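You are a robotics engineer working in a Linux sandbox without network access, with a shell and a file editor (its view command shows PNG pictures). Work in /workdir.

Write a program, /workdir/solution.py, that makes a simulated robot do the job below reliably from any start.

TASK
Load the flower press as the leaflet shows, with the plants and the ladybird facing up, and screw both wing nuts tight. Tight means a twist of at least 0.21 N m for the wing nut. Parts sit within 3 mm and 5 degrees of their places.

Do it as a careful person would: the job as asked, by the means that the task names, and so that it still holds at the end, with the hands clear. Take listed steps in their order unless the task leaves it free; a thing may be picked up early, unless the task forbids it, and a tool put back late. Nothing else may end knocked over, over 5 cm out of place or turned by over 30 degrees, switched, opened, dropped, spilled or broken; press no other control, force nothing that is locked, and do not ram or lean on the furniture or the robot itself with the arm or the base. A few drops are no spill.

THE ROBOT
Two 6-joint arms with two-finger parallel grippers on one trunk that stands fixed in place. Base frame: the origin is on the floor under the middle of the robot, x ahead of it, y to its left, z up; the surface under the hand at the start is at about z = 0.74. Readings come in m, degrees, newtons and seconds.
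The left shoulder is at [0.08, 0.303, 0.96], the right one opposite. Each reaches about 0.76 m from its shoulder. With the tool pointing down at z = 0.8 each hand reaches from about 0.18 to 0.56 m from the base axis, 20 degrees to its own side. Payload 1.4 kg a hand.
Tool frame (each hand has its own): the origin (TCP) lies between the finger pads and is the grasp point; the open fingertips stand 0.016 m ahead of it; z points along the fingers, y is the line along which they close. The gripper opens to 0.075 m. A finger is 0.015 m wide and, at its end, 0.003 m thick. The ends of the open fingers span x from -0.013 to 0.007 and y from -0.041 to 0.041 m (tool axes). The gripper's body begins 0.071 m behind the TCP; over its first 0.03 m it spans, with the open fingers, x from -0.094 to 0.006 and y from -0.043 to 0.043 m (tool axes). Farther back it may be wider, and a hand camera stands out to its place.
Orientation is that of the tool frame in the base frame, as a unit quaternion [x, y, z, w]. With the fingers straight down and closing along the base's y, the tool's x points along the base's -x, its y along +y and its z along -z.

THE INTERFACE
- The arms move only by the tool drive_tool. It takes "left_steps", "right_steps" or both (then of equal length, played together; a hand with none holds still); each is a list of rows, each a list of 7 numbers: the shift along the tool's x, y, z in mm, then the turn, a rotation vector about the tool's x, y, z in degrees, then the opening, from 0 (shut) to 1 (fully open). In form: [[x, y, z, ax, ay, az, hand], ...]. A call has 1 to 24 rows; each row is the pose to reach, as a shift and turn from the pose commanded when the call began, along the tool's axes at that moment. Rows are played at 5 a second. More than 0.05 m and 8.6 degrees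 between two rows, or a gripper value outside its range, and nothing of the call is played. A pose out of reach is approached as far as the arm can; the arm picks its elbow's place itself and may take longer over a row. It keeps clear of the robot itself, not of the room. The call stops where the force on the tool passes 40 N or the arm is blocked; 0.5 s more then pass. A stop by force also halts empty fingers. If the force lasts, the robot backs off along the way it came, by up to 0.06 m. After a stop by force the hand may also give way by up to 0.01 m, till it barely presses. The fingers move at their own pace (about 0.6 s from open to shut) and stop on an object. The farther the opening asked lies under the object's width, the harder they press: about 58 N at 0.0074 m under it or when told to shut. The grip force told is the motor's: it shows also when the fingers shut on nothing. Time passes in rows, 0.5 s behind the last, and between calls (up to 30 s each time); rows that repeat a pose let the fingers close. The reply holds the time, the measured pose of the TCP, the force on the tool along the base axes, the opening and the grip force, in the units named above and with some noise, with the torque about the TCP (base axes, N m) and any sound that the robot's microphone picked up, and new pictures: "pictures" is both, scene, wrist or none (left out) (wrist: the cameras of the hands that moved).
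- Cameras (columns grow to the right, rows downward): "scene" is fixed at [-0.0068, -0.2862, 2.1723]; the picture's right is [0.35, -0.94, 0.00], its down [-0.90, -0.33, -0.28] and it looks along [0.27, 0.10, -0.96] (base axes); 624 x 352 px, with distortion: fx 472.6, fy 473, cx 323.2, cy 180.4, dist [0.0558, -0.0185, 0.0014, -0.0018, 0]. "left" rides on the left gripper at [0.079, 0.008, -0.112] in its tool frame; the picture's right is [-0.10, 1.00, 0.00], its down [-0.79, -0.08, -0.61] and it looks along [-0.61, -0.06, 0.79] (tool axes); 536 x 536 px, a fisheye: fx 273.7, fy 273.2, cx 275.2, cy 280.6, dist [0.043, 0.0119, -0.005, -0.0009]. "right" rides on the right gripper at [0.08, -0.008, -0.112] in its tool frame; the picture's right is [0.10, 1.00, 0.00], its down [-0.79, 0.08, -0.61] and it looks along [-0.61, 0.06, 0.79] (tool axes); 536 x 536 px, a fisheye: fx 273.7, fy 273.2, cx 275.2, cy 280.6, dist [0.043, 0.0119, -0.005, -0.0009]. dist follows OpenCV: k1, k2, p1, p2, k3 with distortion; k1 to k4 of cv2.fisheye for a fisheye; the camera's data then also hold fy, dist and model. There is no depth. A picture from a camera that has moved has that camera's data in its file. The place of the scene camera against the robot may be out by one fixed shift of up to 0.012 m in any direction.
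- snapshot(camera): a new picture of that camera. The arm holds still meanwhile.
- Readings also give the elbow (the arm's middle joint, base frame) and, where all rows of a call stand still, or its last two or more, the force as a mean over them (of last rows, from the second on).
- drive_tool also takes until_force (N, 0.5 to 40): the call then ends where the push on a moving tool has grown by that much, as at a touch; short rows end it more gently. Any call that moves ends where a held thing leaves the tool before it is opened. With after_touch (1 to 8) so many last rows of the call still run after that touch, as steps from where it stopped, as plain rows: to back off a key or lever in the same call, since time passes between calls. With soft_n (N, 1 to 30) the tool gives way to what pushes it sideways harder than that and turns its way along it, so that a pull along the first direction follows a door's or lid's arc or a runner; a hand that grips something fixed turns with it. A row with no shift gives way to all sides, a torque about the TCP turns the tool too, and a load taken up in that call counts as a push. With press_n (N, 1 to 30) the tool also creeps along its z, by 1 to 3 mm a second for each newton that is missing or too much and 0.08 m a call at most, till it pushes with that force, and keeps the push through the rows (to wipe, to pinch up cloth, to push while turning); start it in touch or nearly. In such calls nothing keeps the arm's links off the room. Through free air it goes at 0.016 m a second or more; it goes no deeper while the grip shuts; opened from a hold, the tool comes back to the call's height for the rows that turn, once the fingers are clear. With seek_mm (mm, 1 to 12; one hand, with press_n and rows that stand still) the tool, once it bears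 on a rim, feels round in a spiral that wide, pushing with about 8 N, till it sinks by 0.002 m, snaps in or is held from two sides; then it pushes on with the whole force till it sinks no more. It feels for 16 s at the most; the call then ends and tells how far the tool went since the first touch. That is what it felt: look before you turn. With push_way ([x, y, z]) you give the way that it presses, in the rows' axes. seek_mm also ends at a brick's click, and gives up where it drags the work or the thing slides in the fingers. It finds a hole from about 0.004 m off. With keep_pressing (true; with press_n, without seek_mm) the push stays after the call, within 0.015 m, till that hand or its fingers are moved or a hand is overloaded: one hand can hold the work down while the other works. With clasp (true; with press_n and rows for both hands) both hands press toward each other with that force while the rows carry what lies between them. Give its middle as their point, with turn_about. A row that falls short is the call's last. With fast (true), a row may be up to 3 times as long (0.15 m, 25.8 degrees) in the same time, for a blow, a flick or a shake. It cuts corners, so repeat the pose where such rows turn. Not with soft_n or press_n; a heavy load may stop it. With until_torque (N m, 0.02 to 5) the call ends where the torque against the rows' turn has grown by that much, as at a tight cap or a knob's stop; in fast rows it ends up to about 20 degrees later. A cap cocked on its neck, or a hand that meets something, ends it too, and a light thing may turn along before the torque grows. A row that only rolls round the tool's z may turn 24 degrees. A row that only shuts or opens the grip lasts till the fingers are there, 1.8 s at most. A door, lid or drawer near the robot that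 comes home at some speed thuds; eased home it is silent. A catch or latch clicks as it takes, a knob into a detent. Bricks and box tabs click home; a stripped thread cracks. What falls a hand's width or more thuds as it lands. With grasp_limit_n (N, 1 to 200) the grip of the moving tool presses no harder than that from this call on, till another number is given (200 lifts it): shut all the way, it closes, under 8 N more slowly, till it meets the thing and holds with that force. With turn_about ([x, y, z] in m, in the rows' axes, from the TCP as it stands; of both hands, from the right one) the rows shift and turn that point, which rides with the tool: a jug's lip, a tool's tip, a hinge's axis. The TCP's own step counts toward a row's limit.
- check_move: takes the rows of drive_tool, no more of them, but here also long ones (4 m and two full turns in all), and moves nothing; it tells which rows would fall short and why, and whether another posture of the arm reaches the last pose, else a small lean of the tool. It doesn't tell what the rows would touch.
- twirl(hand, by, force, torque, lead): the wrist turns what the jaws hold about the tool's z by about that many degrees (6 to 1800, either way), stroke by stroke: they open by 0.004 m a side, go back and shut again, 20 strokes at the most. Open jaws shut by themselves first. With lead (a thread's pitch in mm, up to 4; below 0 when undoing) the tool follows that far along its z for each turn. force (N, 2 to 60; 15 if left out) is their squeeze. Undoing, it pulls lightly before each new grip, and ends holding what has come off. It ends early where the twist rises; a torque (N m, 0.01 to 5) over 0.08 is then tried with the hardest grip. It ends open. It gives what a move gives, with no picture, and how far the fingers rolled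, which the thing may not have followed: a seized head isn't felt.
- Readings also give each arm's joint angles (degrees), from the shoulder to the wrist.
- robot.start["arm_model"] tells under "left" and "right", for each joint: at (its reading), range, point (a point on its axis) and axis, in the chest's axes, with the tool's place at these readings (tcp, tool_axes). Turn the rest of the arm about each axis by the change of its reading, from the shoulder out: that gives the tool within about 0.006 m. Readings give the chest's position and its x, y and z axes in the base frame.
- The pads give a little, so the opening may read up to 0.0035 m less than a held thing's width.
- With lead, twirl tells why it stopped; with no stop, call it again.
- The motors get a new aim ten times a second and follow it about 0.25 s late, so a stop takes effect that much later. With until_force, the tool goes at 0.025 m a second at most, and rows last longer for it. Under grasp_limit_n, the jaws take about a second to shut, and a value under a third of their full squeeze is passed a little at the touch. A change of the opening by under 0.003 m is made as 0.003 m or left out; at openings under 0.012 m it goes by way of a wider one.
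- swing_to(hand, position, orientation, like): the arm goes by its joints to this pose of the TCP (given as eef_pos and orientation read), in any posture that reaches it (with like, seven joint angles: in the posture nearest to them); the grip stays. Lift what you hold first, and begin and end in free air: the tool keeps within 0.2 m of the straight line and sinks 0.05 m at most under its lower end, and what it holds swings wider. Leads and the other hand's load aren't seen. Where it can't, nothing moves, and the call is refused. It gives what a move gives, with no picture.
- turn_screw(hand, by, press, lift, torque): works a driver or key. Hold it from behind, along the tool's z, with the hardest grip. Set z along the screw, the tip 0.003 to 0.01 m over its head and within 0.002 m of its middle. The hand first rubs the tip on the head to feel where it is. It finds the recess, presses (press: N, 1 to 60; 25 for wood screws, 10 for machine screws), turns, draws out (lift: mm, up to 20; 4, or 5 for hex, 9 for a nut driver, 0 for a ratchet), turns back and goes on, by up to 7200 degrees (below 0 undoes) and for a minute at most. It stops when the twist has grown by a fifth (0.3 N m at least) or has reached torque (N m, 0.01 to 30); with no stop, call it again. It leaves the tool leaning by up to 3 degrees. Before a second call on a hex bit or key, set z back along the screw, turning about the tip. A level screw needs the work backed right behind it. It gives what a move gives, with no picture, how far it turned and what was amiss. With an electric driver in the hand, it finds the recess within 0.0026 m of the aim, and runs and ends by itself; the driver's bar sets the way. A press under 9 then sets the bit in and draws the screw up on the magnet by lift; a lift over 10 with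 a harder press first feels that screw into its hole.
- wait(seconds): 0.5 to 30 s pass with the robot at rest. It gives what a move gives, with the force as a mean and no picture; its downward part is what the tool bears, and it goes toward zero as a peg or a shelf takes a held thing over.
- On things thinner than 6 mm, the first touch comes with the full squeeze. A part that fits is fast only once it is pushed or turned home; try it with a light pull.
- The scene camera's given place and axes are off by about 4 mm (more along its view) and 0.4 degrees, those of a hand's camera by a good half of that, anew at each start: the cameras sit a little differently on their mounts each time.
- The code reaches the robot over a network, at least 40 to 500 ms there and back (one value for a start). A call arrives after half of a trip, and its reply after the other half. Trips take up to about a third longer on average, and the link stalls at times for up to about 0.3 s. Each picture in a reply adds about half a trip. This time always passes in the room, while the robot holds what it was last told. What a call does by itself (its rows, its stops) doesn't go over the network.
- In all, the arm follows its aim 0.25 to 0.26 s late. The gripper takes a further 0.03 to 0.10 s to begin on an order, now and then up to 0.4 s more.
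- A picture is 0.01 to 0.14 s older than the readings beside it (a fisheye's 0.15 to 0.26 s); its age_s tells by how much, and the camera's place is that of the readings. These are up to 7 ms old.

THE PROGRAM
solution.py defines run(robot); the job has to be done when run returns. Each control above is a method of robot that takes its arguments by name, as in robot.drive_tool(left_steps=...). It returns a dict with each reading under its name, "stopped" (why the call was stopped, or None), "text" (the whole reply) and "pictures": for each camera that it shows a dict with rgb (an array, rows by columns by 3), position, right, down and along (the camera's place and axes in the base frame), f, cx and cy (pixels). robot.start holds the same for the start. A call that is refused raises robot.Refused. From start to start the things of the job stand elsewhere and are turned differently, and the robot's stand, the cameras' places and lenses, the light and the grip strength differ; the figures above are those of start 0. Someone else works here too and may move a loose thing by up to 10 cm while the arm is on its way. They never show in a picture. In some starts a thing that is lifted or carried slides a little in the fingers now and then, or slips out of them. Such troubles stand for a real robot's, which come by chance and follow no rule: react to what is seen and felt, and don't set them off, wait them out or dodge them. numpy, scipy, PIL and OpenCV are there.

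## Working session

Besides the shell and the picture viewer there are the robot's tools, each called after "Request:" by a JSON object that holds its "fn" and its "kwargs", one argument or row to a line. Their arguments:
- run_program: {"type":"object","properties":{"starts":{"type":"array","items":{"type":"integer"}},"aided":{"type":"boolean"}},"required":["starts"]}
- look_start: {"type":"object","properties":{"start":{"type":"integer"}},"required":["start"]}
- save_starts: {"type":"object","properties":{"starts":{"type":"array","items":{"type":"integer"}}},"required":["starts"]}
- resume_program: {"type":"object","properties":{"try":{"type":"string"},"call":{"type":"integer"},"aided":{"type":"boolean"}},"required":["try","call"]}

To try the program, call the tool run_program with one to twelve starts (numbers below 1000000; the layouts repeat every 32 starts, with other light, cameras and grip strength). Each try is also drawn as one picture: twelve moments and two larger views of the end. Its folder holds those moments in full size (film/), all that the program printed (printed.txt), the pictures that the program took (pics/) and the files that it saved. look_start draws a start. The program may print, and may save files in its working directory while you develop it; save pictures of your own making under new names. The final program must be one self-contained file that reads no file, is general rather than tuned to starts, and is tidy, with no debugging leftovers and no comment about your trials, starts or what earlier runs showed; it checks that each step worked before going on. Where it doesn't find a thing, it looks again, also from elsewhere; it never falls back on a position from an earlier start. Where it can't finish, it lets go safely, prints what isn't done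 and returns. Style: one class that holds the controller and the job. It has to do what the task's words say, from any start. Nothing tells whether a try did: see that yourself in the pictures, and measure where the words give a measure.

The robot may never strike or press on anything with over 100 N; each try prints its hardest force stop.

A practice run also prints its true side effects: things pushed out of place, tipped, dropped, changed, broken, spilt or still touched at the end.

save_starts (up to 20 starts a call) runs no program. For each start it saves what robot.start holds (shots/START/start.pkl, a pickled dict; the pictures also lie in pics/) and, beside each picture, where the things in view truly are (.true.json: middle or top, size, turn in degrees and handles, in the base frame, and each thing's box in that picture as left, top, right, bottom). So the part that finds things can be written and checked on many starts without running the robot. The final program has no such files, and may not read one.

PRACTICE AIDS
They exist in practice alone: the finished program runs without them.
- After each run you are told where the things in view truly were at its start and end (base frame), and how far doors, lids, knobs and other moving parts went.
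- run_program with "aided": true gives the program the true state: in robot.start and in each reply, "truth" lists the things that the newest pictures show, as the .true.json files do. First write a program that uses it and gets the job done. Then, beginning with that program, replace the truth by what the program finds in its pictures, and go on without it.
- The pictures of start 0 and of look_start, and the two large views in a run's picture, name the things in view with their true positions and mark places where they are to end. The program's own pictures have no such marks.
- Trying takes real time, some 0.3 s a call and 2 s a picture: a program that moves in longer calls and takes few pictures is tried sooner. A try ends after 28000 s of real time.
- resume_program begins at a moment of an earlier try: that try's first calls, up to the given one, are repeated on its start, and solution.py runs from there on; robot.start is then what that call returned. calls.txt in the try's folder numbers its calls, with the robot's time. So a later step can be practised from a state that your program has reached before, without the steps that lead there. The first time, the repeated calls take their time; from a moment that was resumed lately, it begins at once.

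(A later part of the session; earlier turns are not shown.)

```bash
cd /workdir && for s in 80 85; do echo == $s; grep -E "NB|GAUGE|has_caught|seat_nut|start_nut|call" runs/037_start$s/log.txt | sed 's/TRUE dxy/T/; s/ base.*//' | cut -c1-140; done
```

```text
== 80
> start_nut 181 nut -1
   GAUGE 44 hand -5.8 8.4 s-16 -> hand -6.7 9.6 s-17
   NB 46 cam 2.0 side 1.0 z -0.6 hand -6.6 9.5 s-16 Fz 3 T [ 0.91 -1.56] foot -1 top 18 yaw -172.0 tilt 2
   NB 48 cam -0.4 side -0.1 z -2.6 hand -6.6 9.5 s-17 Fz 3 T [-0.09 -0.56] foot -2 top 16 yaw -172.0 tilt 0
< seat_nut 205 True
   NB 49 cam -4.1 side -1.6 z -6.3 hand -6.6 9.6 s-18 Fz -3 T [ 0.49 -0.29] foot -3 top 15 yaw 8.0 tilt 0
< has_caught 209 False
== 85
> start_nut 179 nut -1
   GAUGE 36 hand -5.9 8.8 s-16 -> hand -5.9 8.8 s-16
< seat_nut 188 False
   GAUGE 39 hand -6.0 8.7 s-16 -> hand -6.0 8.7 s-16
< seat_nut 196 False
   GAUGE 42 hand -6.0 8.6 s-16 -> hand -6.0 8.6 s-16
< seat_nut 204 False
   GAUGE 45 hand -6.0 8.6 s-16 -> hand -6.0 8.6 s-16
< seat_nut 212 False
   GAUGE 48 hand -6.0 8.5 s-16 -> hand -6.0 8.5 s-16
< seat_nut 220 False
   GAUGE 51 hand -6.0 8.5 s-16 -> hand -6.0 8.5 s-16
< seat_nut 228 False
   GAUGE 54 hand -6.0 8.5 s-16 -> hand -6.0 8.5 s-16
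< seat_nut 236 False
   GAUGE 57 hand -6.0 8.4 s-16 -> hand -6.0 8.4 s-16
< seat_nut 244 False
< start_nut 244 False
> start_nut 289 nut -1
   GAUGE 68 hand -7.8 7.6 s-15 -> hand -8.1 8.0 s-16
   NB 70 cam -2.5 side 0.5 z -0.8 hand -8.1 8.0 s-16 Fz 6 T [-1.49  1.71] foot -1 top 18 yaw -171.0 tilt 1
   NB 72 cam -0.4 side 0.9 z -1.9 hand -7.8 8.7 s-17 Fz 3 T [ 0.51 -0.29] foot -2 top 16 yaw -171.0 tilt 0
< seat_nut 315 True
   NB 73 cam 0.8 side -0.3 z -2.7 hand -7.8 8.9 s-18 Fz -0 T [-0.74  0.07] foot -3 top 15 yaw 10.0 tilt 0
   NB 74 cam 0.9 side -0.3 z -2.6 hand -7.8 8.9 s-18 Fz -4 T [ 0.26  0.07] foot 5 top 24 yaw 10.0 tilt 0
< has_caught 323 True
< start_nut 323 True
  call 400 t 954.2 tool (558.9 -268.6 794.8 | h99.37 rx-0.15 ry-14.78) w 0.0317 F [-4.7, 1.1, -1.2] -0.05 stopped in row 3 (right hand): the
> start_nut 488 nut 1
   GAUGE 104 hand -6.5 6.5 s-16 -> hand -7.6 8.1 s-16
   NB 106 cam -2.1 side 0.8 z -3.4 hand -7.7 8.1 s-19 Fz 4 T [ 0.09  0.44] foot -8 top 10 yaw 162.0 tilt 0
   NB 108 cam -2.0 side 0.7 z -3.3 hand -7.7 8.2 s-19 Fz -1 T [ 0.17 -0.74] foot -8 top 10 yaw 162.0 tilt 0
   NB 110 cam -2.0 side 0.7 z -3.2 hand -7.7 8.2 s-20 Fz 4 T [ 0.26  0.07] foot -8 top 10 yaw 164.0 tilt 1
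   NB 112 cam -1.9 side 0.6 z -3.2 hand -7.7 8.2 s-19 Fz 2 T [-0.16  0.36] foot -8 top 10 yaw 168.0 tilt 1
   NB 114 cam -2.1 side 0.6 z -3.4 hand -7.7 8.2 s-19 Fz 3 T [-0.51 -0.14] foot -8 top 10 yaw 171.0 tilt 0
< seat_nut 550 False
```

```bash
cd /workdir && sed -i 's/ base %s %s.%((c-bolts\[k\])\[:2\]\*1e3,\(.*\),b\[.centre.\]\[:2\],b\[.yaw.\]))/ b%s'"'"'%((c-bolts[k])[:2]*1e3,\1,b["yaw"]))/' dev/dbg.py && grep -n "TRUE dxy" dev/dbg.py | cut -c1-80; for s in 84 85; do echo == $s; grep -E "NB|GAUGE|has_caught|seat_nut|start_nut|call" runs/037_start$s/log.txt | sed 's/TRUE dxy[^T]*foot -8[^T]*//; s/TRUE dxy/T/' | tail -15 | cut -c1-160; done; grep -E "^PIC (3[5-9]|40) " runs/037_start85/log.txt | cut -c1-120;  grep -E "^PIC (5[2-5]) " runs/037_start83/log.txt | cut -c1-120
```

```text
115:            if np.linalg.norm(bolts[k]-c)<.06: out.append('TRUE dxy %s foot 
== 84
   NB 67 cam 1.6 side 1.5 z -0.5 hand -6.7 10.9 s-20 Fz 3 T [ 0.30  0.00] foot -2 top 16 yaw -173.0 tilt 1 base [0.499, -0.269] -35.0
   NB 69 cam 1.8 side 1.6 z -0.4 hand -6.7 11.0 s-21 Fz 2 T [ 0.30  0.00] foot -2 top 16 yaw -173.0 tilt 0 base [0.5, -0.269] -35.0
   NB 71 cam -2.1 side 0.5 z -3.2 hand -6.7 11.1 s-21 Fz 4 T [-0.01  0.97] foot -2 top 16 yaw -173.0 tilt 0 base [0.5, -0.269] -36.0
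   NB 73 cam -6.7 side -1.1 z -6.5 hand -6.7 11.2 s-21 Fz 3 T [ 0.42  0.86] foot -2 top 16 yaw -173.0 tilt 0 base [0.5, -0.267] -38.0
   NB 75 cam -6.1 side -1.0 z -6.0 hand -6.6 11.3 s-21 Fz -1 T [-0.58 -0.14] foot -2 top 16 yaw -173.0 tilt 0 base [0.498, -0.271] -38.0
< seat_nut 428 False
   GAUGE 81 hand -6.6 11.7 s-25 -> hand -4.2 8.1 s-23
   NB 83 cam -2.9 side 1.7 z 0.1 hand -4.5 8.2 s-26 Fz 7 T [ 1.02  4.29] foot 0 top 18 yaw -168.0 tilt 1 base [0.526, -0.21] -121.0
   NB 85 cam 0.6 side 0.3 z 1.0 hand -4.5 8.2 s-26 Fz 6 T [-0.98  2.29] foot 0 top 18 yaw -168.0 tilt 1 base [0.526, -0.21] -121.0
< seat_nut 464 True
   NB 86 cam 0.8 side -0.7 z -2.0 hand -3.6 9.4 s-26 Fz -1 T [-0.96  0.03] foot -3 top 16 yaw 14.0 tilt 0 base [0.526, -0.21] -123.0
   NB 87 cam 1.0 side -0.7 z -1.9 hand -3.5 9.3 s-24 Fz -5 T [ 0.04  2.03] foot 6 top 25 yaw 14.0 tilt 4 base [0.52, -0.213] -123.0
< has_caught 472 True
< start_nut 472 True
  call 556 t 1376.7 tool (480.9 -276.4 795.6 | h96.48 rx-0.68 ry-14.56) w 0.0316 F [-3.5, -0.3, -1.4] -0.07 stopped in row 3 (right hand): the torque grew by th
== 85
   NB 72 cam -0.4 side 0.9 z -1.9 hand -7.8 8.7 s-17 Fz 3 T [ 0.51 -0.29] foot -2 top 16 yaw -171.0 tilt 0 base [0.489, -0.265] -173.0
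< seat_nut 315 True
   NB 73 cam 0.8 side -0.3 z -2.7 hand -7.8 8.9 s-18 Fz -0 T [-0.74  0.07] foot -3 top 15 yaw 10.0 tilt 0 base [0.49, -0.263] -175.0
   NB 74 cam 0.9 side -0.3 z -2.6 hand -7.8 8.9 s-18 Fz -4 T [ 0.26  0.07] foot 5 top 24 yaw 10.0 tilt 0 base [0.489, -0.263] -175.0
< has_caught 323 True
< start_nut 323 True
  call 400 t 954.2 tool (558.9 -268.6 794.8 | h99.37 rx-0.15 ry-14.78) w 0.0317 F [-4.7, 1.1, -1.2] -0.05 stopped in row 3 (right hand): the torque grew by the 
> start_nut 488 nut 1
   GAUGE 104 hand -6.5 6.5 s-16 -> hand -7.6 8.1 s-16
   NB 106 cam -2.1 side 0.8 z -3.4 hand -7.7 8.1 s-19 Fz 4 T [-0.09 -0.44] foot -2 top 16 yaw 11.0 tilt 0 base [0.503, -0.264] -177.0
   NB 108 cam -2.0 side 0.7 z -3.3 hand -7.7 8.2 s-19 Fz -1 T [ 0.83  0.74] foot -2 top 17 yaw 10.0 tilt 0 base [0.497, -0.269] -176.0
   NB 110 cam -2.0 side 0.7 z -3.2 hand -7.7 8.2 s-20 Fz 4 T [ 0.74 -0.07] foot -1 top 17 yaw 10.0 tilt 1 base [0.491, -0.273] -175.0
   NB 112 cam -1.9 side 0.6 z -3.2 hand -7.7 8.2 s-19 Fz 2 T [ 0.16 -0.36] foot -1 top 18 yaw 9.0 tilt 1 base [0.484, -0.273] -171.0
   NB 114 cam -2.1 side 0.6 z -3.4 hand -7.7 8.2 s-19 Fz 3 T [-0.49  0.14] foot -1 top 17 yaw 9.0 tilt 0 base [0.48, -0.275] -168.0
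< seat_nut 550 False
PIC 35 c 182 t407 base:T(0.98,4) nut:F(0.25,73) B 495 -264 -172 TRUE dxy [-3.49  1.71] foot 23 top 43 yaw -170.0 tilt 3 
PIC 37 c 188 t422 base:T(0.99,2) nut:F(0.26,76) B 495 -264 -172 TRUE dxy [-3.49 -3.29] foot 6 top 25 yaw -171.0 tilt 3 b
PIC 38 c 190 t425 base:T(0.98,1) nut:F(0.26,76) B 495 -265 -172 TRUE dxy [-5.49 -3.29] foot 15 top 35 yaw -171.0 tilt 4 
PIC 40 c 196 t440 base:T(0.97,2) nut:F(0.33,75) B 495 -264 -172 TRUE dxy [-2.49 -3.29] foot 7 top 27 yaw -171.0 tilt 2 b
PIC 52 c 305 t621 base:T(0.98,2) nut:T(0.71,74) nut:F(0.22,72) B 505 -228 -127 TRUE dxy [ 3.14 -0.58] foot 24 top 43 yaw
PIC 54 c 311 t635 base:T(0.98,1) nut:F(0.21,73) B 505 -228 -127 TRUE dxy [ 2.14 -3.58] foot 3 top 23 yaw 19.0 tilt 2 bas
PIC 55 c 313 t638 base:T(0.98,1) nut:T(0.86,74) nut:F(0.22,71) B 505 -228 -127 TRUE dxy [ 8.14  0.42] foot 20 top 39 yaw
```

```bash
cd /workdir && cat dev/cs.py; python dev/cs.py "037s85:35,37 037s83:52,54 037s84:66,72" 3 0,0,536,536 0.9
```

```text
# cs.py "RUN:i,j,k RUN:..." cols x0,y0,x1,y1 scale   (raw pixel coords; uses jpg overlay else pkl)
import sys,os,pickle,cv2,numpy as np
sys.path.insert(0,'/workdir/dev')
cols=int(sys.argv[2]);x0,y0,x1,y1=map(int,sys.argv[3].split(','));sc=float(sys.argv[4]);raw='raw' in sys.argv
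ims=[]
for part in sys.argv[1].split():
    run,L=part.split(':');run=run.replace('s','_start')
    idx=[]
    for t in L.split(','):
        idx+=list(range(int(t.split('-')[0]),int(t.split('-')[-1])+1))
    for i in idx:
        f=f'/workdir/runs/{run}/d/{i}'
        if os.path.exists(f+'.pkl') and (raw or not os.path.exists(f+'.jpg')):
            rgb=pickle.load(open(f+'.pkl','rb'))['reply']['pictures']['right']['rgb']
            rgb=cv2.imdecode(rgb,1) if rgb.ndim<3 else rgb
            im=cv2.resize(np.ascontiguousarray(rgb[:,:,::-1]),None,fx=2,fy=2,interpolation=cv2.INTER_CUBIC)
        elif os.path.exists(f+'.jpg'): im=cv2.imread(f+'.jpg')
        else: continue
        im=cv2.resize(im[2*y0:2*y1,2*x0:2*x1],None,fx=sc/2,fy=sc/2,interpolation=cv2.INTER_AREA if sc<2 else cv2.INTER_CUBIC)
        cv2.putText(im,'%s:%d'%(run.split('start')[1],i),(3,14),0,.5,(0,255,255),1);ims.append(im)
while len(ims)%cols: ims.append(0*ims[0])
cv2.imwrite('/workdir/view/a.jpg',np.vstack([np.hstack(ims[k:k+cols]) for k in range(0,len(ims),cols)]),[1,88])
```

View /workdir/view/a.jpg

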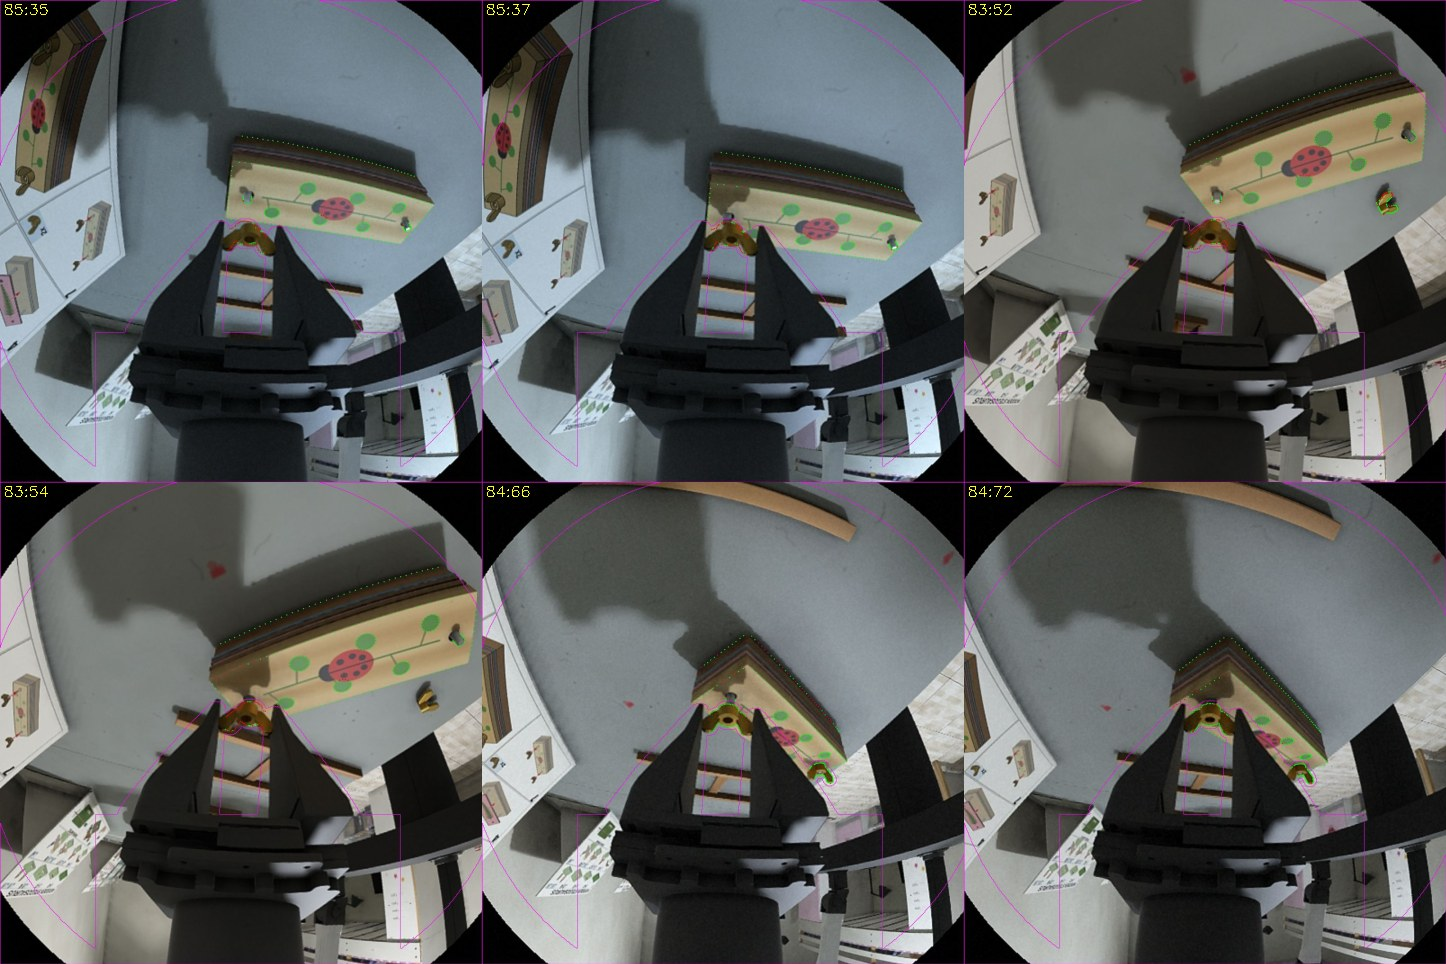

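```bash
cd /workdir && cat src/b_vision.py
```

```text
# ---------------------------------------------------------------- pictures

def project(view, points):
    """The pixels of points given in the fisheye camera's frame."""
    radius = np.hypot(points[..., 0], points[..., 1])
    angle = np.arctan2(radius, points[..., 2])
    a2, k = angle * angle, view.dist
    scale = angle * (1 + a2 * (k[0] + a2 * (k[1] + a2 * (k[2] + a2 * k[3])))) / np.maximum(radius, 1e-12)
    return points[..., :2] * scale[..., None] * view.focal + view.centre


def sample(image, pixels, mode=cv2.INTER_LINEAR, border=0):
    pixels = np.asarray(pixels, np.float32)
    grid = pixels.reshape(-1, pixels.shape[-2], 2)
    values = cv2.remap(image, grid[..., 0], grid[..., 1], mode,
                       borderMode=cv2.BORDER_CONSTANT, borderValue=border)
    return values.reshape(pixels.shape[:-1] + image.shape[2:])


def is_hidden(view, pixels):
    return sample(view.hidden, pixels, cv2.INTER_NEAREST, 1) > 0


def hide(view, corners, margin):
    """Marks the pixels of a convex body, given by its corners in the camera's frame, as hidden."""
    share = np.linspace(0, 1, 9)[:, None, None, None]
    points = corners[None, :, None] * share + corners[None, None, :] * (1 - share)
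    outline = cv2.convexHull(np.round(project(view, points.reshape(-1, 3))).astype(np.int32))
    cv2.fillConvexPoly(view.hidden, outline, 1)
    cv2.polylines(view.hidden, [outline], True, 1, 2 * margin + 1)


def make_view(picture, mount, opening):
    """A picture with its colours and with the pixels that the hand itself covers."""
    rgb = np.asarray(picture["rgb"], np.float32)
    smooth = np.log(cv2.GaussianBlur(rgb, (0, 0), 1.0) + 6)
    view = SimpleNamespace(
        focal=np.array([picture["f"], picture["fy"]]), centre=np.array([picture["cx"], picture["cy"]]),
        dist=np.array(picture["dist"]), image=cv2.GaussianBlur(rgb, (0, 0), 0.6),
        colour=np.ascontiguousarray(smooth[..., ::2] - smooth[..., 1:2]))
    rows, columns = np.mgrid[:rgb.shape[0], :rgb.shape[1]]
    across, down = (columns - view.centre[0]) / view.focal[0], (rows - view.centre[1]) / view.focal[1]
    view.hidden = ((np.hypot(across, down) > 1.067) | ((down > 0.32) & (abs(across) < 0.62))).astype(np.uint8)
    finger = np.array([(0.001, 0, 0.016), (-0.008, 0, 0.016), (0.001, 0.004, 0.016), (0.006, 0, -0.005),
                       (-0.085, 0, -0.066), (0.006, 0, -0.066), (0.006, 0.028, -0.066),
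                       (0.006, 0.022, -0.045), (0.006, 0.008, -0.01)]) + [0, opening / 2, 0]
    for side in (-1, 1):
        hide(view, transform(inverse(mount), finger * [1, side, 1]), 5)
    return view


def plan_view(view, height, centre, size, pitch):
    """The picture laid out on a level plane: grid points, their pixels, and which are seen."""
    xs, ys = (c + np.arange(-s / 2, s / 2, pitch) for c, s in zip(centre, size))
    points = np.dstack([*np.meshgrid(xs, ys), np.full((len(ys), len(xs)), height)])
    pixels = project(view, transform(inverse(view.camera), points))
    rays = points - view.camera[:3, 3]
    steep = np.hypot(rays[..., 0], rays[..., 1]) < -2.2 * rays[..., 2]
    return points, pixels, steep & ~is_hidden(view, pixels)


def table_grey(view, fallback):
    """The table's colour in this picture: the commonest colour that is nearly grey."""
    _, pixels, seen = plan_view(view, TABLE, (0.5, -0.3), (0.5, 0.7), 0.005)
    colours = sample(view.colour, pixels)[seen]
    grey = np.array(fallback, float)
    for reach in (0.16, 0.1, 0.06):
        near = np.linalg.norm(colours - grey, axis=1) < reach
        if near.sum() < 100:
            break
        grey = np.median(colours[near], axis=0)
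    return grey


def slab_candidates(view, target):
    """Rough poses of slab-sized rectangles of a target colour, or of any colour, each with its colour."""
    pitch = 0.003
    points, pixels, seen = plan_view(view, TABLE + 0.014, (0.48, -0.29), (0.72, 0.96), pitch)
    colours = sample(view.colour, pixels) - view.grey
    coloured = np.linalg.norm(colours, axis=2) > 0.12
    if target is not None:
        coloured &= np.linalg.norm(colours - target, axis=2) < 0.11
    coloured = coloured.astype(np.float32)
    coloured = cv2.morphologyEx(coloured, cv2.MORPH_CLOSE, np.ones((3, 3), np.uint8))
    signed = ((2 * coloured - 1) * seen).astype(np.float32)
    xs, ys = np.meshgrid(*[np.arange(-35, 36) * pitch] * 2)
    angles = np.arange(-180, 0, 5)
    scores = []
    for angle in angles:
        c, s = np.cos(np.radians(angle)), np.sin(np.radians(angle))
        outside = np.maximum(abs(c * xs + s * ys) - LENGTH / 2, abs(c * ys - s * xs) - WIDTH / 2)
        inner, rim = outside < -0.003, (outside > 0.005) & (outside < 0.016)
        kernel = (inner / inner.sum() - rim / rim.sum()) / 2
        scores.append(cv2.filter2D(signed, -1, kernel.astype(np.float32), borderType=cv2.BORDER_CONSTANT))
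    best, which = np.max(scores, axis=0), np.argmax(scores, axis=0)
    found = []
    while best.max() > 0.4 and len(found) < 8:
        at = np.unravel_index(best.argmax(), best.shape)
        T = pose(rot("z", angles[which[at]]), (*points[at][:2], TABLE))
        local = abs(transform(inverse(T), points))
        inner = (local[..., 0] < LENGTH / 2 - 0.008) & (local[..., 1] < WIDTH / 2 - 0.005) & seen
        best[(local[..., 0] < 0.1) & (local[..., 1] < 0.03)] = 0
        if inner.sum() > 100:
            found.append((T, main_colour(colours[inner])))
    return found


def main_colour(colours):
    centre = np.median(colours, axis=0)
    for _ in range(2):
        distance = np.linalg.norm(colours - centre, axis=1)
        centre = np.median(colours[distance <= np.median(distance)], axis=0)
    return centre


def straight_edge(a, b, outward, count, sigma):
    a, b = np.array(a, float), np.array(b, float)
    share = (np.arange(count)[:, None] + 0.5) / count
    along = (b - a) / np.linalg.norm(b - a)
    return np.c_[a + share * (b - a), np.tile([*along, *outward, sigma], (count, 1))]


def round_edge(centre, radius, angles, sigma):
    c, s, zero = np.cos(angles), np.sin(angles), 0 * angles
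    return np.c_[centre + radius * np.c_[c, s, zero], -s, c, zero, c, s, zero, zero + sigma]


def slab_outline(eye, bottom, top, fine, focal):
    """Edge points of a slab as seen from eye: rows of point, tangent, outward normal, pixel sigma."""
    corners = np.array([[1, -1], [1, 1], [-1, 1], [-1, -1]]) * [LENGTH / 2, WIDTH / 2]
    edges = []
    for a, b in zip(corners, np.roll(corners, -1, axis=0)):
        length = np.linalg.norm(b - a)
        along = (b - a) / length
        outward = np.array([along[1], -along[0], 0])
        facing = (eye[:2] - a) @ outward[:2]
        side_pixels = (focal * facing * (top - bottom) / np.hypot(facing, eye[2] - top)
                       / np.linalg.norm(eye - [*(a + b) / 2, top]))
        if facing <= 0:
            levels = [(top, 0.3)]
        elif not fine:
            levels = [(max(bottom, 0), 0.5)]
        elif bottom < 0 and side_pixels < 3.5:
            levels = [(top, 0.3 + side_pixels)]
        elif bottom < 0:
            levels = [(top, 1.5), (bottom, 1.5)]
        elif side_pixels < 3.5:
            levels = [((bottom + top) / 2, 0.3 + side_pixels)]
        else:
            levels = [(bottom, 0.6), (top, 0.45)]
        for z, sigma in levels:
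            edges.append(straight_edge([*(a + 0.002 * along), z], [*(b - 0.002 * along), z],
                                       outward, int(length / 0.004), sigma))
    return edges


def hole_outlines(top):
    return [round_edge((x, 0, top), HOLE_RADIUS, np.arange(14) * np.pi / 7, 0.25) for x in (-HOLE_X, HOLE_X)]


def leaf_outlines(top, facing):
    inward = np.array([1, 1, 1, 1, 1, 1, -1, -1, -1, 1])
    return [round_edge((facing * x, facing * y, top), LEAF_RADIUS, np.arange(18) * np.pi / 9, 0.25) * inward
            for x, y in LEAVES]


def bolt_outline(eye, x, bottom):
    toward = eye[:2] - [x, 0]
    bearing, distance = np.arctan2(toward[1], toward[0]), np.linalg.norm(toward)
    top = BOLT_TOP - 0.0008
    count = int(min(8, distance * (top - bottom) / (eye[2] - bottom) / 0.0015))
    if count < 1 or distance < 2 * BOLT_RADIUS:
        return [round_edge((x, 0, top), BOLT_RADIUS, np.arange(12) * np.pi / 6, 0.3)]
    edges = [round_edge((x, 0, top), BOLT_RADIUS, bearing + np.pi + np.linspace(-1.3, 1.3, 7), 0.3)]
    for side in (-1, 1):
        angle = bearing + side * np.arccos(BOLT_RADIUS / distance)
        outward = np.array([np.cos(angle), np.sin(angle), 0])
        foot = [x, 0, 0] + BOLT_RADIUS * outward
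        edges.append(straight_edge(foot + [0, 0, bottom + 0.002], foot + [0, 0, top], outward, count, 0.3))
    return edges


def find_edges(view, T, edges, reach, likeness):
    """Looks across each model edge for the nearest strong edge: its pixel, normal and weight."""
    points = transform(T, edges[:, :3])
    pixels = project(view, points)
    along = project(view, transform(T, edges[:, :3] + 1e-4 * edges[:, 3:6])) - pixels
    along /= np.linalg.norm(along, axis=1, keepdims=True) + 1e-12
    normal = along[:, ::-1] * [-1, 1]
    outward = project(view, transform(T, edges[:, :3] + 1e-4 * edges[:, 6:9])) - pixels
    normal *= np.where((outward * normal).sum(1) < 0, -1, 1)[:, None]
    step = 0.25 if likeness is None else 0.5
    offsets = np.arange(-reach, reach + 0.01, step)
    probes = pixels[:, None] + offsets[None, :, None] * normal[:, None]
    if likeness is None:
        change = sum(side * sample(view.image, probes + (0.6 * side * normal + k * along)[:, None], cv2.INTER_CUBIC)
                     for side in (-1, 1) for k in (-0.5, 0.5)) / 2
        light = change.mean(2, keepdims=True)
        strength = np.linalg.norm(0.5 * light + 2 * (change - light), axis=2)
    else:
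        strength = 20 * sum(-np.sign(k) * sample(likeness, probes + (k * normal)[:, None])
                            for k in (-2.5, -1, 1, 2.5))
    hidden = is_hidden(view, probes)
    peak = np.zeros(strength.shape, bool)
    peak[:, 1:-1] = (strength[:, 1:-1] >= strength[:, :-2]) & (strength[:, 1:-1] > strength[:, 2:])
    merit = np.where(peak & ~hidden, strength, 0) * np.exp(-0.5 * (offsets / (0.8 * reach)) ** 2)
    rows, k = np.arange(len(edges)), np.clip(merit.argmax(1), 1, len(offsets) - 2)
    before, at, after = strength[rows, k - 1], strength[rows, k], strength[rows, k + 1]
    offset = offsets[k] + step * np.clip((before - after) / np.minimum(2 * (before - 2 * at + after), -1e-6), -0.5, 0.5)
    seen = ~hidden[:, len(offsets) // 2] & (points[:, 2] > 0)
    weight = np.where(seen & (merit[rows, k] > 0), at * at / (at * at + 36), 0)
    return pixels + offset[:, None] * normal, normal, weight, seen


def fit_edges(view, prior, doubt, model, likeness, reaches):
    """Fits a body's pose in the camera's frame to its edges, first by colour, then finely.

    doubt is the covariance of the prior pose, model gives the edges as seen from an eye.
    """
    T, trust = prior.copy(), np.linalg.inv(doubt)
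    for reach, fine in [(reach, False) for reach in reaches] + [(2.5, True), (2, True), (1.5, True)]:
        edges = np.concatenate(model(inverse(T)[:3, 3], fine))
        found, normal, weight, seen = find_edges(view, T, edges, reach, None if fine else likeness)
        sigma = edges[:, 9] if fine else np.ones(len(edges))
        for scale in (3, 3, 1.5, 1.5, 1.5):
            points = transform(T, edges[:, :3])
            pixels = project(view, points)
            slope = np.stack([((project(view, points + 1e-5 * axis) - pixels) * normal).sum(1) / 1e-5
                              for axis in T[:3, :3].T], axis=1)
            J = np.c_[np.cross(edges[:, :3], slope), slope]
            error = ((found - pixels) * normal).sum(1)
            width = scale * (sigma if fine else max(0.7, reach / 5))
            weighted = J.T * (weight / (1 + (error / width) ** 2) / (2 * sigma) ** 2)
            information = weighted @ J
            T = T @ twist(np.linalg.solve(information + trust, weighted @ error - trust @ untwist(inverse(prior) @ T)))
    good = (weight > 0.3) & (abs(error) < np.maximum(0.7, sigma))
    expected = seen & ((weight > 0.3) | (sigma < 1.5))
    return SimpleNamespace(pose=T, information=information, edges=edges, good=good, seen=seen,
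                           score=good.sum() / max(expected.sum(), 0.7 * seen.sum(), 1))


def face_colour(view, T, height):
    """The main colour of a slab's top and the share that a pattern covers, or None where too little shows."""
    xs, ys = np.meshgrid(np.linspace(-0.075, 0.075, 31), np.linspace(-0.022, 0.022, 9))
    points = transform(T, np.dstack([xs, ys, np.full(xs.shape, height)]))
    pixels = project(view, points)
    seen = ~is_hidden(view, pixels) & (points[..., 2] > 0)
    if seen.sum() < 40:
        return None
    colours = sample(view.colour, pixels)[seen] - view.grey
    colour = main_colour(colours)
    return colour, (abs(colours[:, 0] - colour[0]) > 0.25).mean()


def colour_likeness(view, colour):
    distance = ((view.colour - view.grey - colour) ** 2).sum(2) / (0.45 ** 2 * (colour @ colour))
    return np.exp(-0.5 * distance).astype(np.float32)


def mark_brass(view):
    """Adds to a view how much each pixel looks like brass, whether dull or washed out by glare."""
    red, blue = np.moveaxis(view.colour - view.grey, 2, 0)
    hue = red / np.maximum(-blue, 0.1)
    dull = np.clip((-blue - 0.28) / 0.27, 0, 1) * np.clip((0.27 - abs(hue - 0.32)) / 0.12, 0, 1)
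    r, g, b = np.moveaxis(view.image, 2, 0)
    glare = np.clip((r - 225) / 15, 0, 1) * np.clip((g - b - 8) / 12, 0, 1) * np.clip((0.5 * (g - b) - (r - g)) / 6, 0, 1)
    view.brass = np.maximum(dull, glare).astype(np.float32)
    view.brass_border, view.shown_border = np.pad(view.brass, 200), np.pad(1 - view.hidden, 200)


def nut_outline(eye, fine=True):
    """Edge points of a wing nut's silhouette as seen from eye."""
    sight = (NUT_MIDDLE - eye) / np.linalg.norm(NUT_MIDDLE - eye)
    across = np.linalg.svd(sight[None])[2][1:]

    def flatten(points):
        return (1000 * (points - eye) @ across.T / ((points - eye) @ sight)[:, None]).astype(np.float32)

    hulls = [part[cv2.convexHull(flatten(part), returnPoints=False)[:, 0]] for part in NUT_PARTS]
    edges = []
    for hull in hulls:
        sides = np.roll(hull, -1, axis=0) - hull
        lengths = np.linalg.norm(np.cross(sides, sight), axis=1) + 1e-9
        marks = np.arange(0.0005, lengths.sum(), 0.001)
        k = np.searchsorted(np.cumsum(lengths), marks)
        points = hull[k] + sides[k] * (1 - (np.cumsum(lengths)[k] - marks) / lengths[k])[:, None]
        along = sides[k] / np.linalg.norm(sides[k], axis=1, keepdims=True)
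        outward = np.cross(along, sight)
        outward *= np.sign(((points - hull.mean(0)) * outward).sum(1))[:, None]
        others = [flatten(other) for other in hulls if other is not hull]
        free = [all(cv2.pointPolygonTest(other, tuple(map(float, u)), True) < -2 for other in others)
                for u in flatten(points)]
        edges.append(np.c_[points, along, outward, np.full(len(k), 0.45)][free])
    return edges


def nut_rests():
    """The ways in which a wing nut can lie on a table, as poses about its middle."""
    rests = []
    for tipped, roll, turns in ((0, 0, 180), (90, -18, 360), (90, 0, 360), (90, 18, 360), (121, 0, 360), (180, 0, 180)):
        for angle in range(0, turns, 12):
            R = rot("z", angle) @ rot("x", tipped) @ rot("z", roll)
            rests.append(pose(R, [*-(R @ NUT_MIDDLE)[:2], -(NUT_POINTS @ R[2]).min()]))
    return rests


NUT_RESTS = nut_rests()


def nut_match(view, T, slide=False):
    """How well a nut at T, in the camera's frame, covers the brass round it, and by how many pixels it is off."""
    parts = [project(view, transform(T, part)) for part in NUT_PARTS]
    corner = np.round(parts[0].mean(0)).astype(int) - 64
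    size = np.ptp(np.concatenate(parts), axis=0).max()

    def draw(offset):
        mask = np.zeros((128, 128), np.uint8)
        for part in parts:
            cv2.fillConvexPoly(mask, cv2.convexHull(np.round((part + offset - corner) * 16).astype(np.int32)), 1, shift=4)
        return mask

    window = np.s_[corner[1] + 200:corner[1] + 328, corner[0] + 200:corner[0] + 328]
    brass, shown = view.brass_border[window], view.shown_border[window]
    if brass.shape != (128, 128):
        return 0.0, np.zeros(2)
    mask, offset = draw(0) * shown, np.zeros(2)
    near = brass * cv2.dilate(mask, np.ones((int(size / 5) * 2 + 1,) * 2, np.uint8)) * shown
    if slide and mask.any() and near.any():
        centres = [np.array([m["m10"], m["m01"]]) / m["m00"] for m in map(cv2.moments, (near, mask))]
        offset = centres[0] - centres[1]
        mask = draw(offset) * shown
    both = (near * mask).sum()
    return both / max(near.sum() + mask.sum() - both, 1), offset


def ray(view, pixel):
    """The direction of a pixel in the camera's frame."""
    flat = (pixel - view.centre) / view.focal
    angles = np.linspace(0, 1.4, 50)
    radii = angles * np.polyval([*view.dist[::-1], 1], angles ** 2)
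    angle = np.interp(np.linalg.norm(flat), radii, angles)
    return np.array([*flat * np.sin(angle) / max(np.linalg.norm(flat), 1e-9), np.cos(angle)])


def fit_nut(view, T, doubt, reaches=(4, 3)):
    """Fits a nut near the pose T in the camera's frame; doubt is about the nut's middle."""
    lever = np.eye(6)
    lever[3, 1], lever[4, 0] = -NUT_MIDDLE[2], NUT_MIDDLE[2]
    fit = fit_edges(view, T, lever @ doubt @ lever.T, nut_outline, view.brass, reaches)
    fit.match = nut_match(view, fit.pose)[0]
    return fit


def brass_spots(view, level):
    """Where nut-sized patches of brass would lie if they lay on a level plane."""
    mask = cv2.morphologyEx((view.brass > 0.4).astype(np.uint8), cv2.MORPH_CLOSE, np.ones((5, 5), np.uint8))
    _, _, stats, centres = cv2.connectedComponentsWithStats(mask * (1 - view.hidden))
    eye, spots = view.camera[:3, 3], []
    for stat, centre in zip(stats[1:], centres[1:]):
        way = view.camera[:3, :3] @ ray(view, centre)
        distance = (level + 0.008 - eye[2]) / min(way[2], -0.01)
        scale = distance / view.focal[0]
        if (distance < (0.42 if way[2] < -0.45 else 0.18) and 6e-5 < stat[4] * scale ** 2 < 6e-4
                and 0.013 < stat[2:4].max() * scale < 0.05):
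            spots.append(eye + distance * way)
    return spots


def lying_nut(view, spot):
    """Fits a nut whose middle is near a spot, trying every way in which it can lie."""
    to_camera, guesses = inverse(view.camera), []
    scale = np.linalg.norm(spot - view.camera[:3, 3]) / view.focal[0]
    slope = jacobian(lambda xy: project(view, transform(to_camera, [*xy, spot[2]])), spot[:2].copy(), scale)[1]
    for rest in NUT_RESTS:
        T = shift(*spot - [0, 0, 0.008]) @ rest
        score, offset = nut_match(view, to_camera @ T, slide=True)
        guesses.append((score, shift(*np.linalg.solve(slope, offset)) @ T))
    fits = []
    for _, T in sorted(guesses, key=lambda guess: -guess[0])[:5]:
        axes = np.kron(np.eye(2), T[:3, :3].T)
        doubt = axes @ pose_doubt([2, 2, 12], [0.003, 0.003, 0.001]) @ axes.T
        doubt[2, 2] += np.radians(8) ** 2
        fits.append(fit_nut(view, to_camera @ T, doubt, (3,)))
    return max(fits, key=lambda fit: fit.match + 0.5 * fit.score)


def pose_doubt(turn, move):
    return np.diag(np.r_[np.radians(turn) * np.ones(3), move * np.ones(3)] ** 2)


def slab_points(count, margin=0.0):
    """Points along the long edges and the middle line of a slab's underside."""
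    return np.array([(x, y, 0) for x in np.linspace(-1, 1, count) * (LENGTH / 2 + margin)
                     for y in np.linspace(-1, 1, 3) * (WIDTH / 2 + margin)])


def hand_points(opening, count=9):
    """Points on the hand's surface in the tool's frame."""
    share = np.linspace(0, 1, count)[:, None] ** 2
    lines = []
    for side in (-1, 1):
        for inner, outer in ((0, 0), (0.004, 0.026)):
            a, b = side * (opening / 2 + inner), side * (opening / 2 + outer)
            lines += [(corner + [0, a, 0], (x, b, -0.066)) for corner, x in zip(TIP_CORNERS, (-0.088, 0.008))]
    for x, y, z in ((-0.094, 0.05, -0.071), (0.008, 0.05, -0.071), (-0.094, 0.05, -0.11), (0.05, 0.03, -0.085),
                    (0.075, 0.025, -0.09), (0.1, 0.025, -0.11), (0.105, 0.025, -0.135)):
        lines += [((x, 0, z), (x, -y, z)), ((x, 0, z), (x, y, z))]
    return np.concatenate([np.array(a) + share * np.subtract(b, a) for a, b in lines])


def box_distance(box, points):
    """The distance of points from a box that stands on the table, given as pose, half sizes and top."""
    T, half_length, half_width, top = box
    local = transform(inverse(T), points)
    gaps = np.c_[abs(local[:, 0]) - half_length, abs(local[:, 1]) - half_width, points[:, 2] - top]
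    return np.linalg.norm(np.maximum(gaps, 0), axis=1) + np.minimum(gaps.max(1), 0)
```

```bash
cd /workdir && python dev/cs.py "037s85:35,37 037s83:52,54 037s84:66,72" 3 215,215,335,305 4
```

```text
(no output)
```

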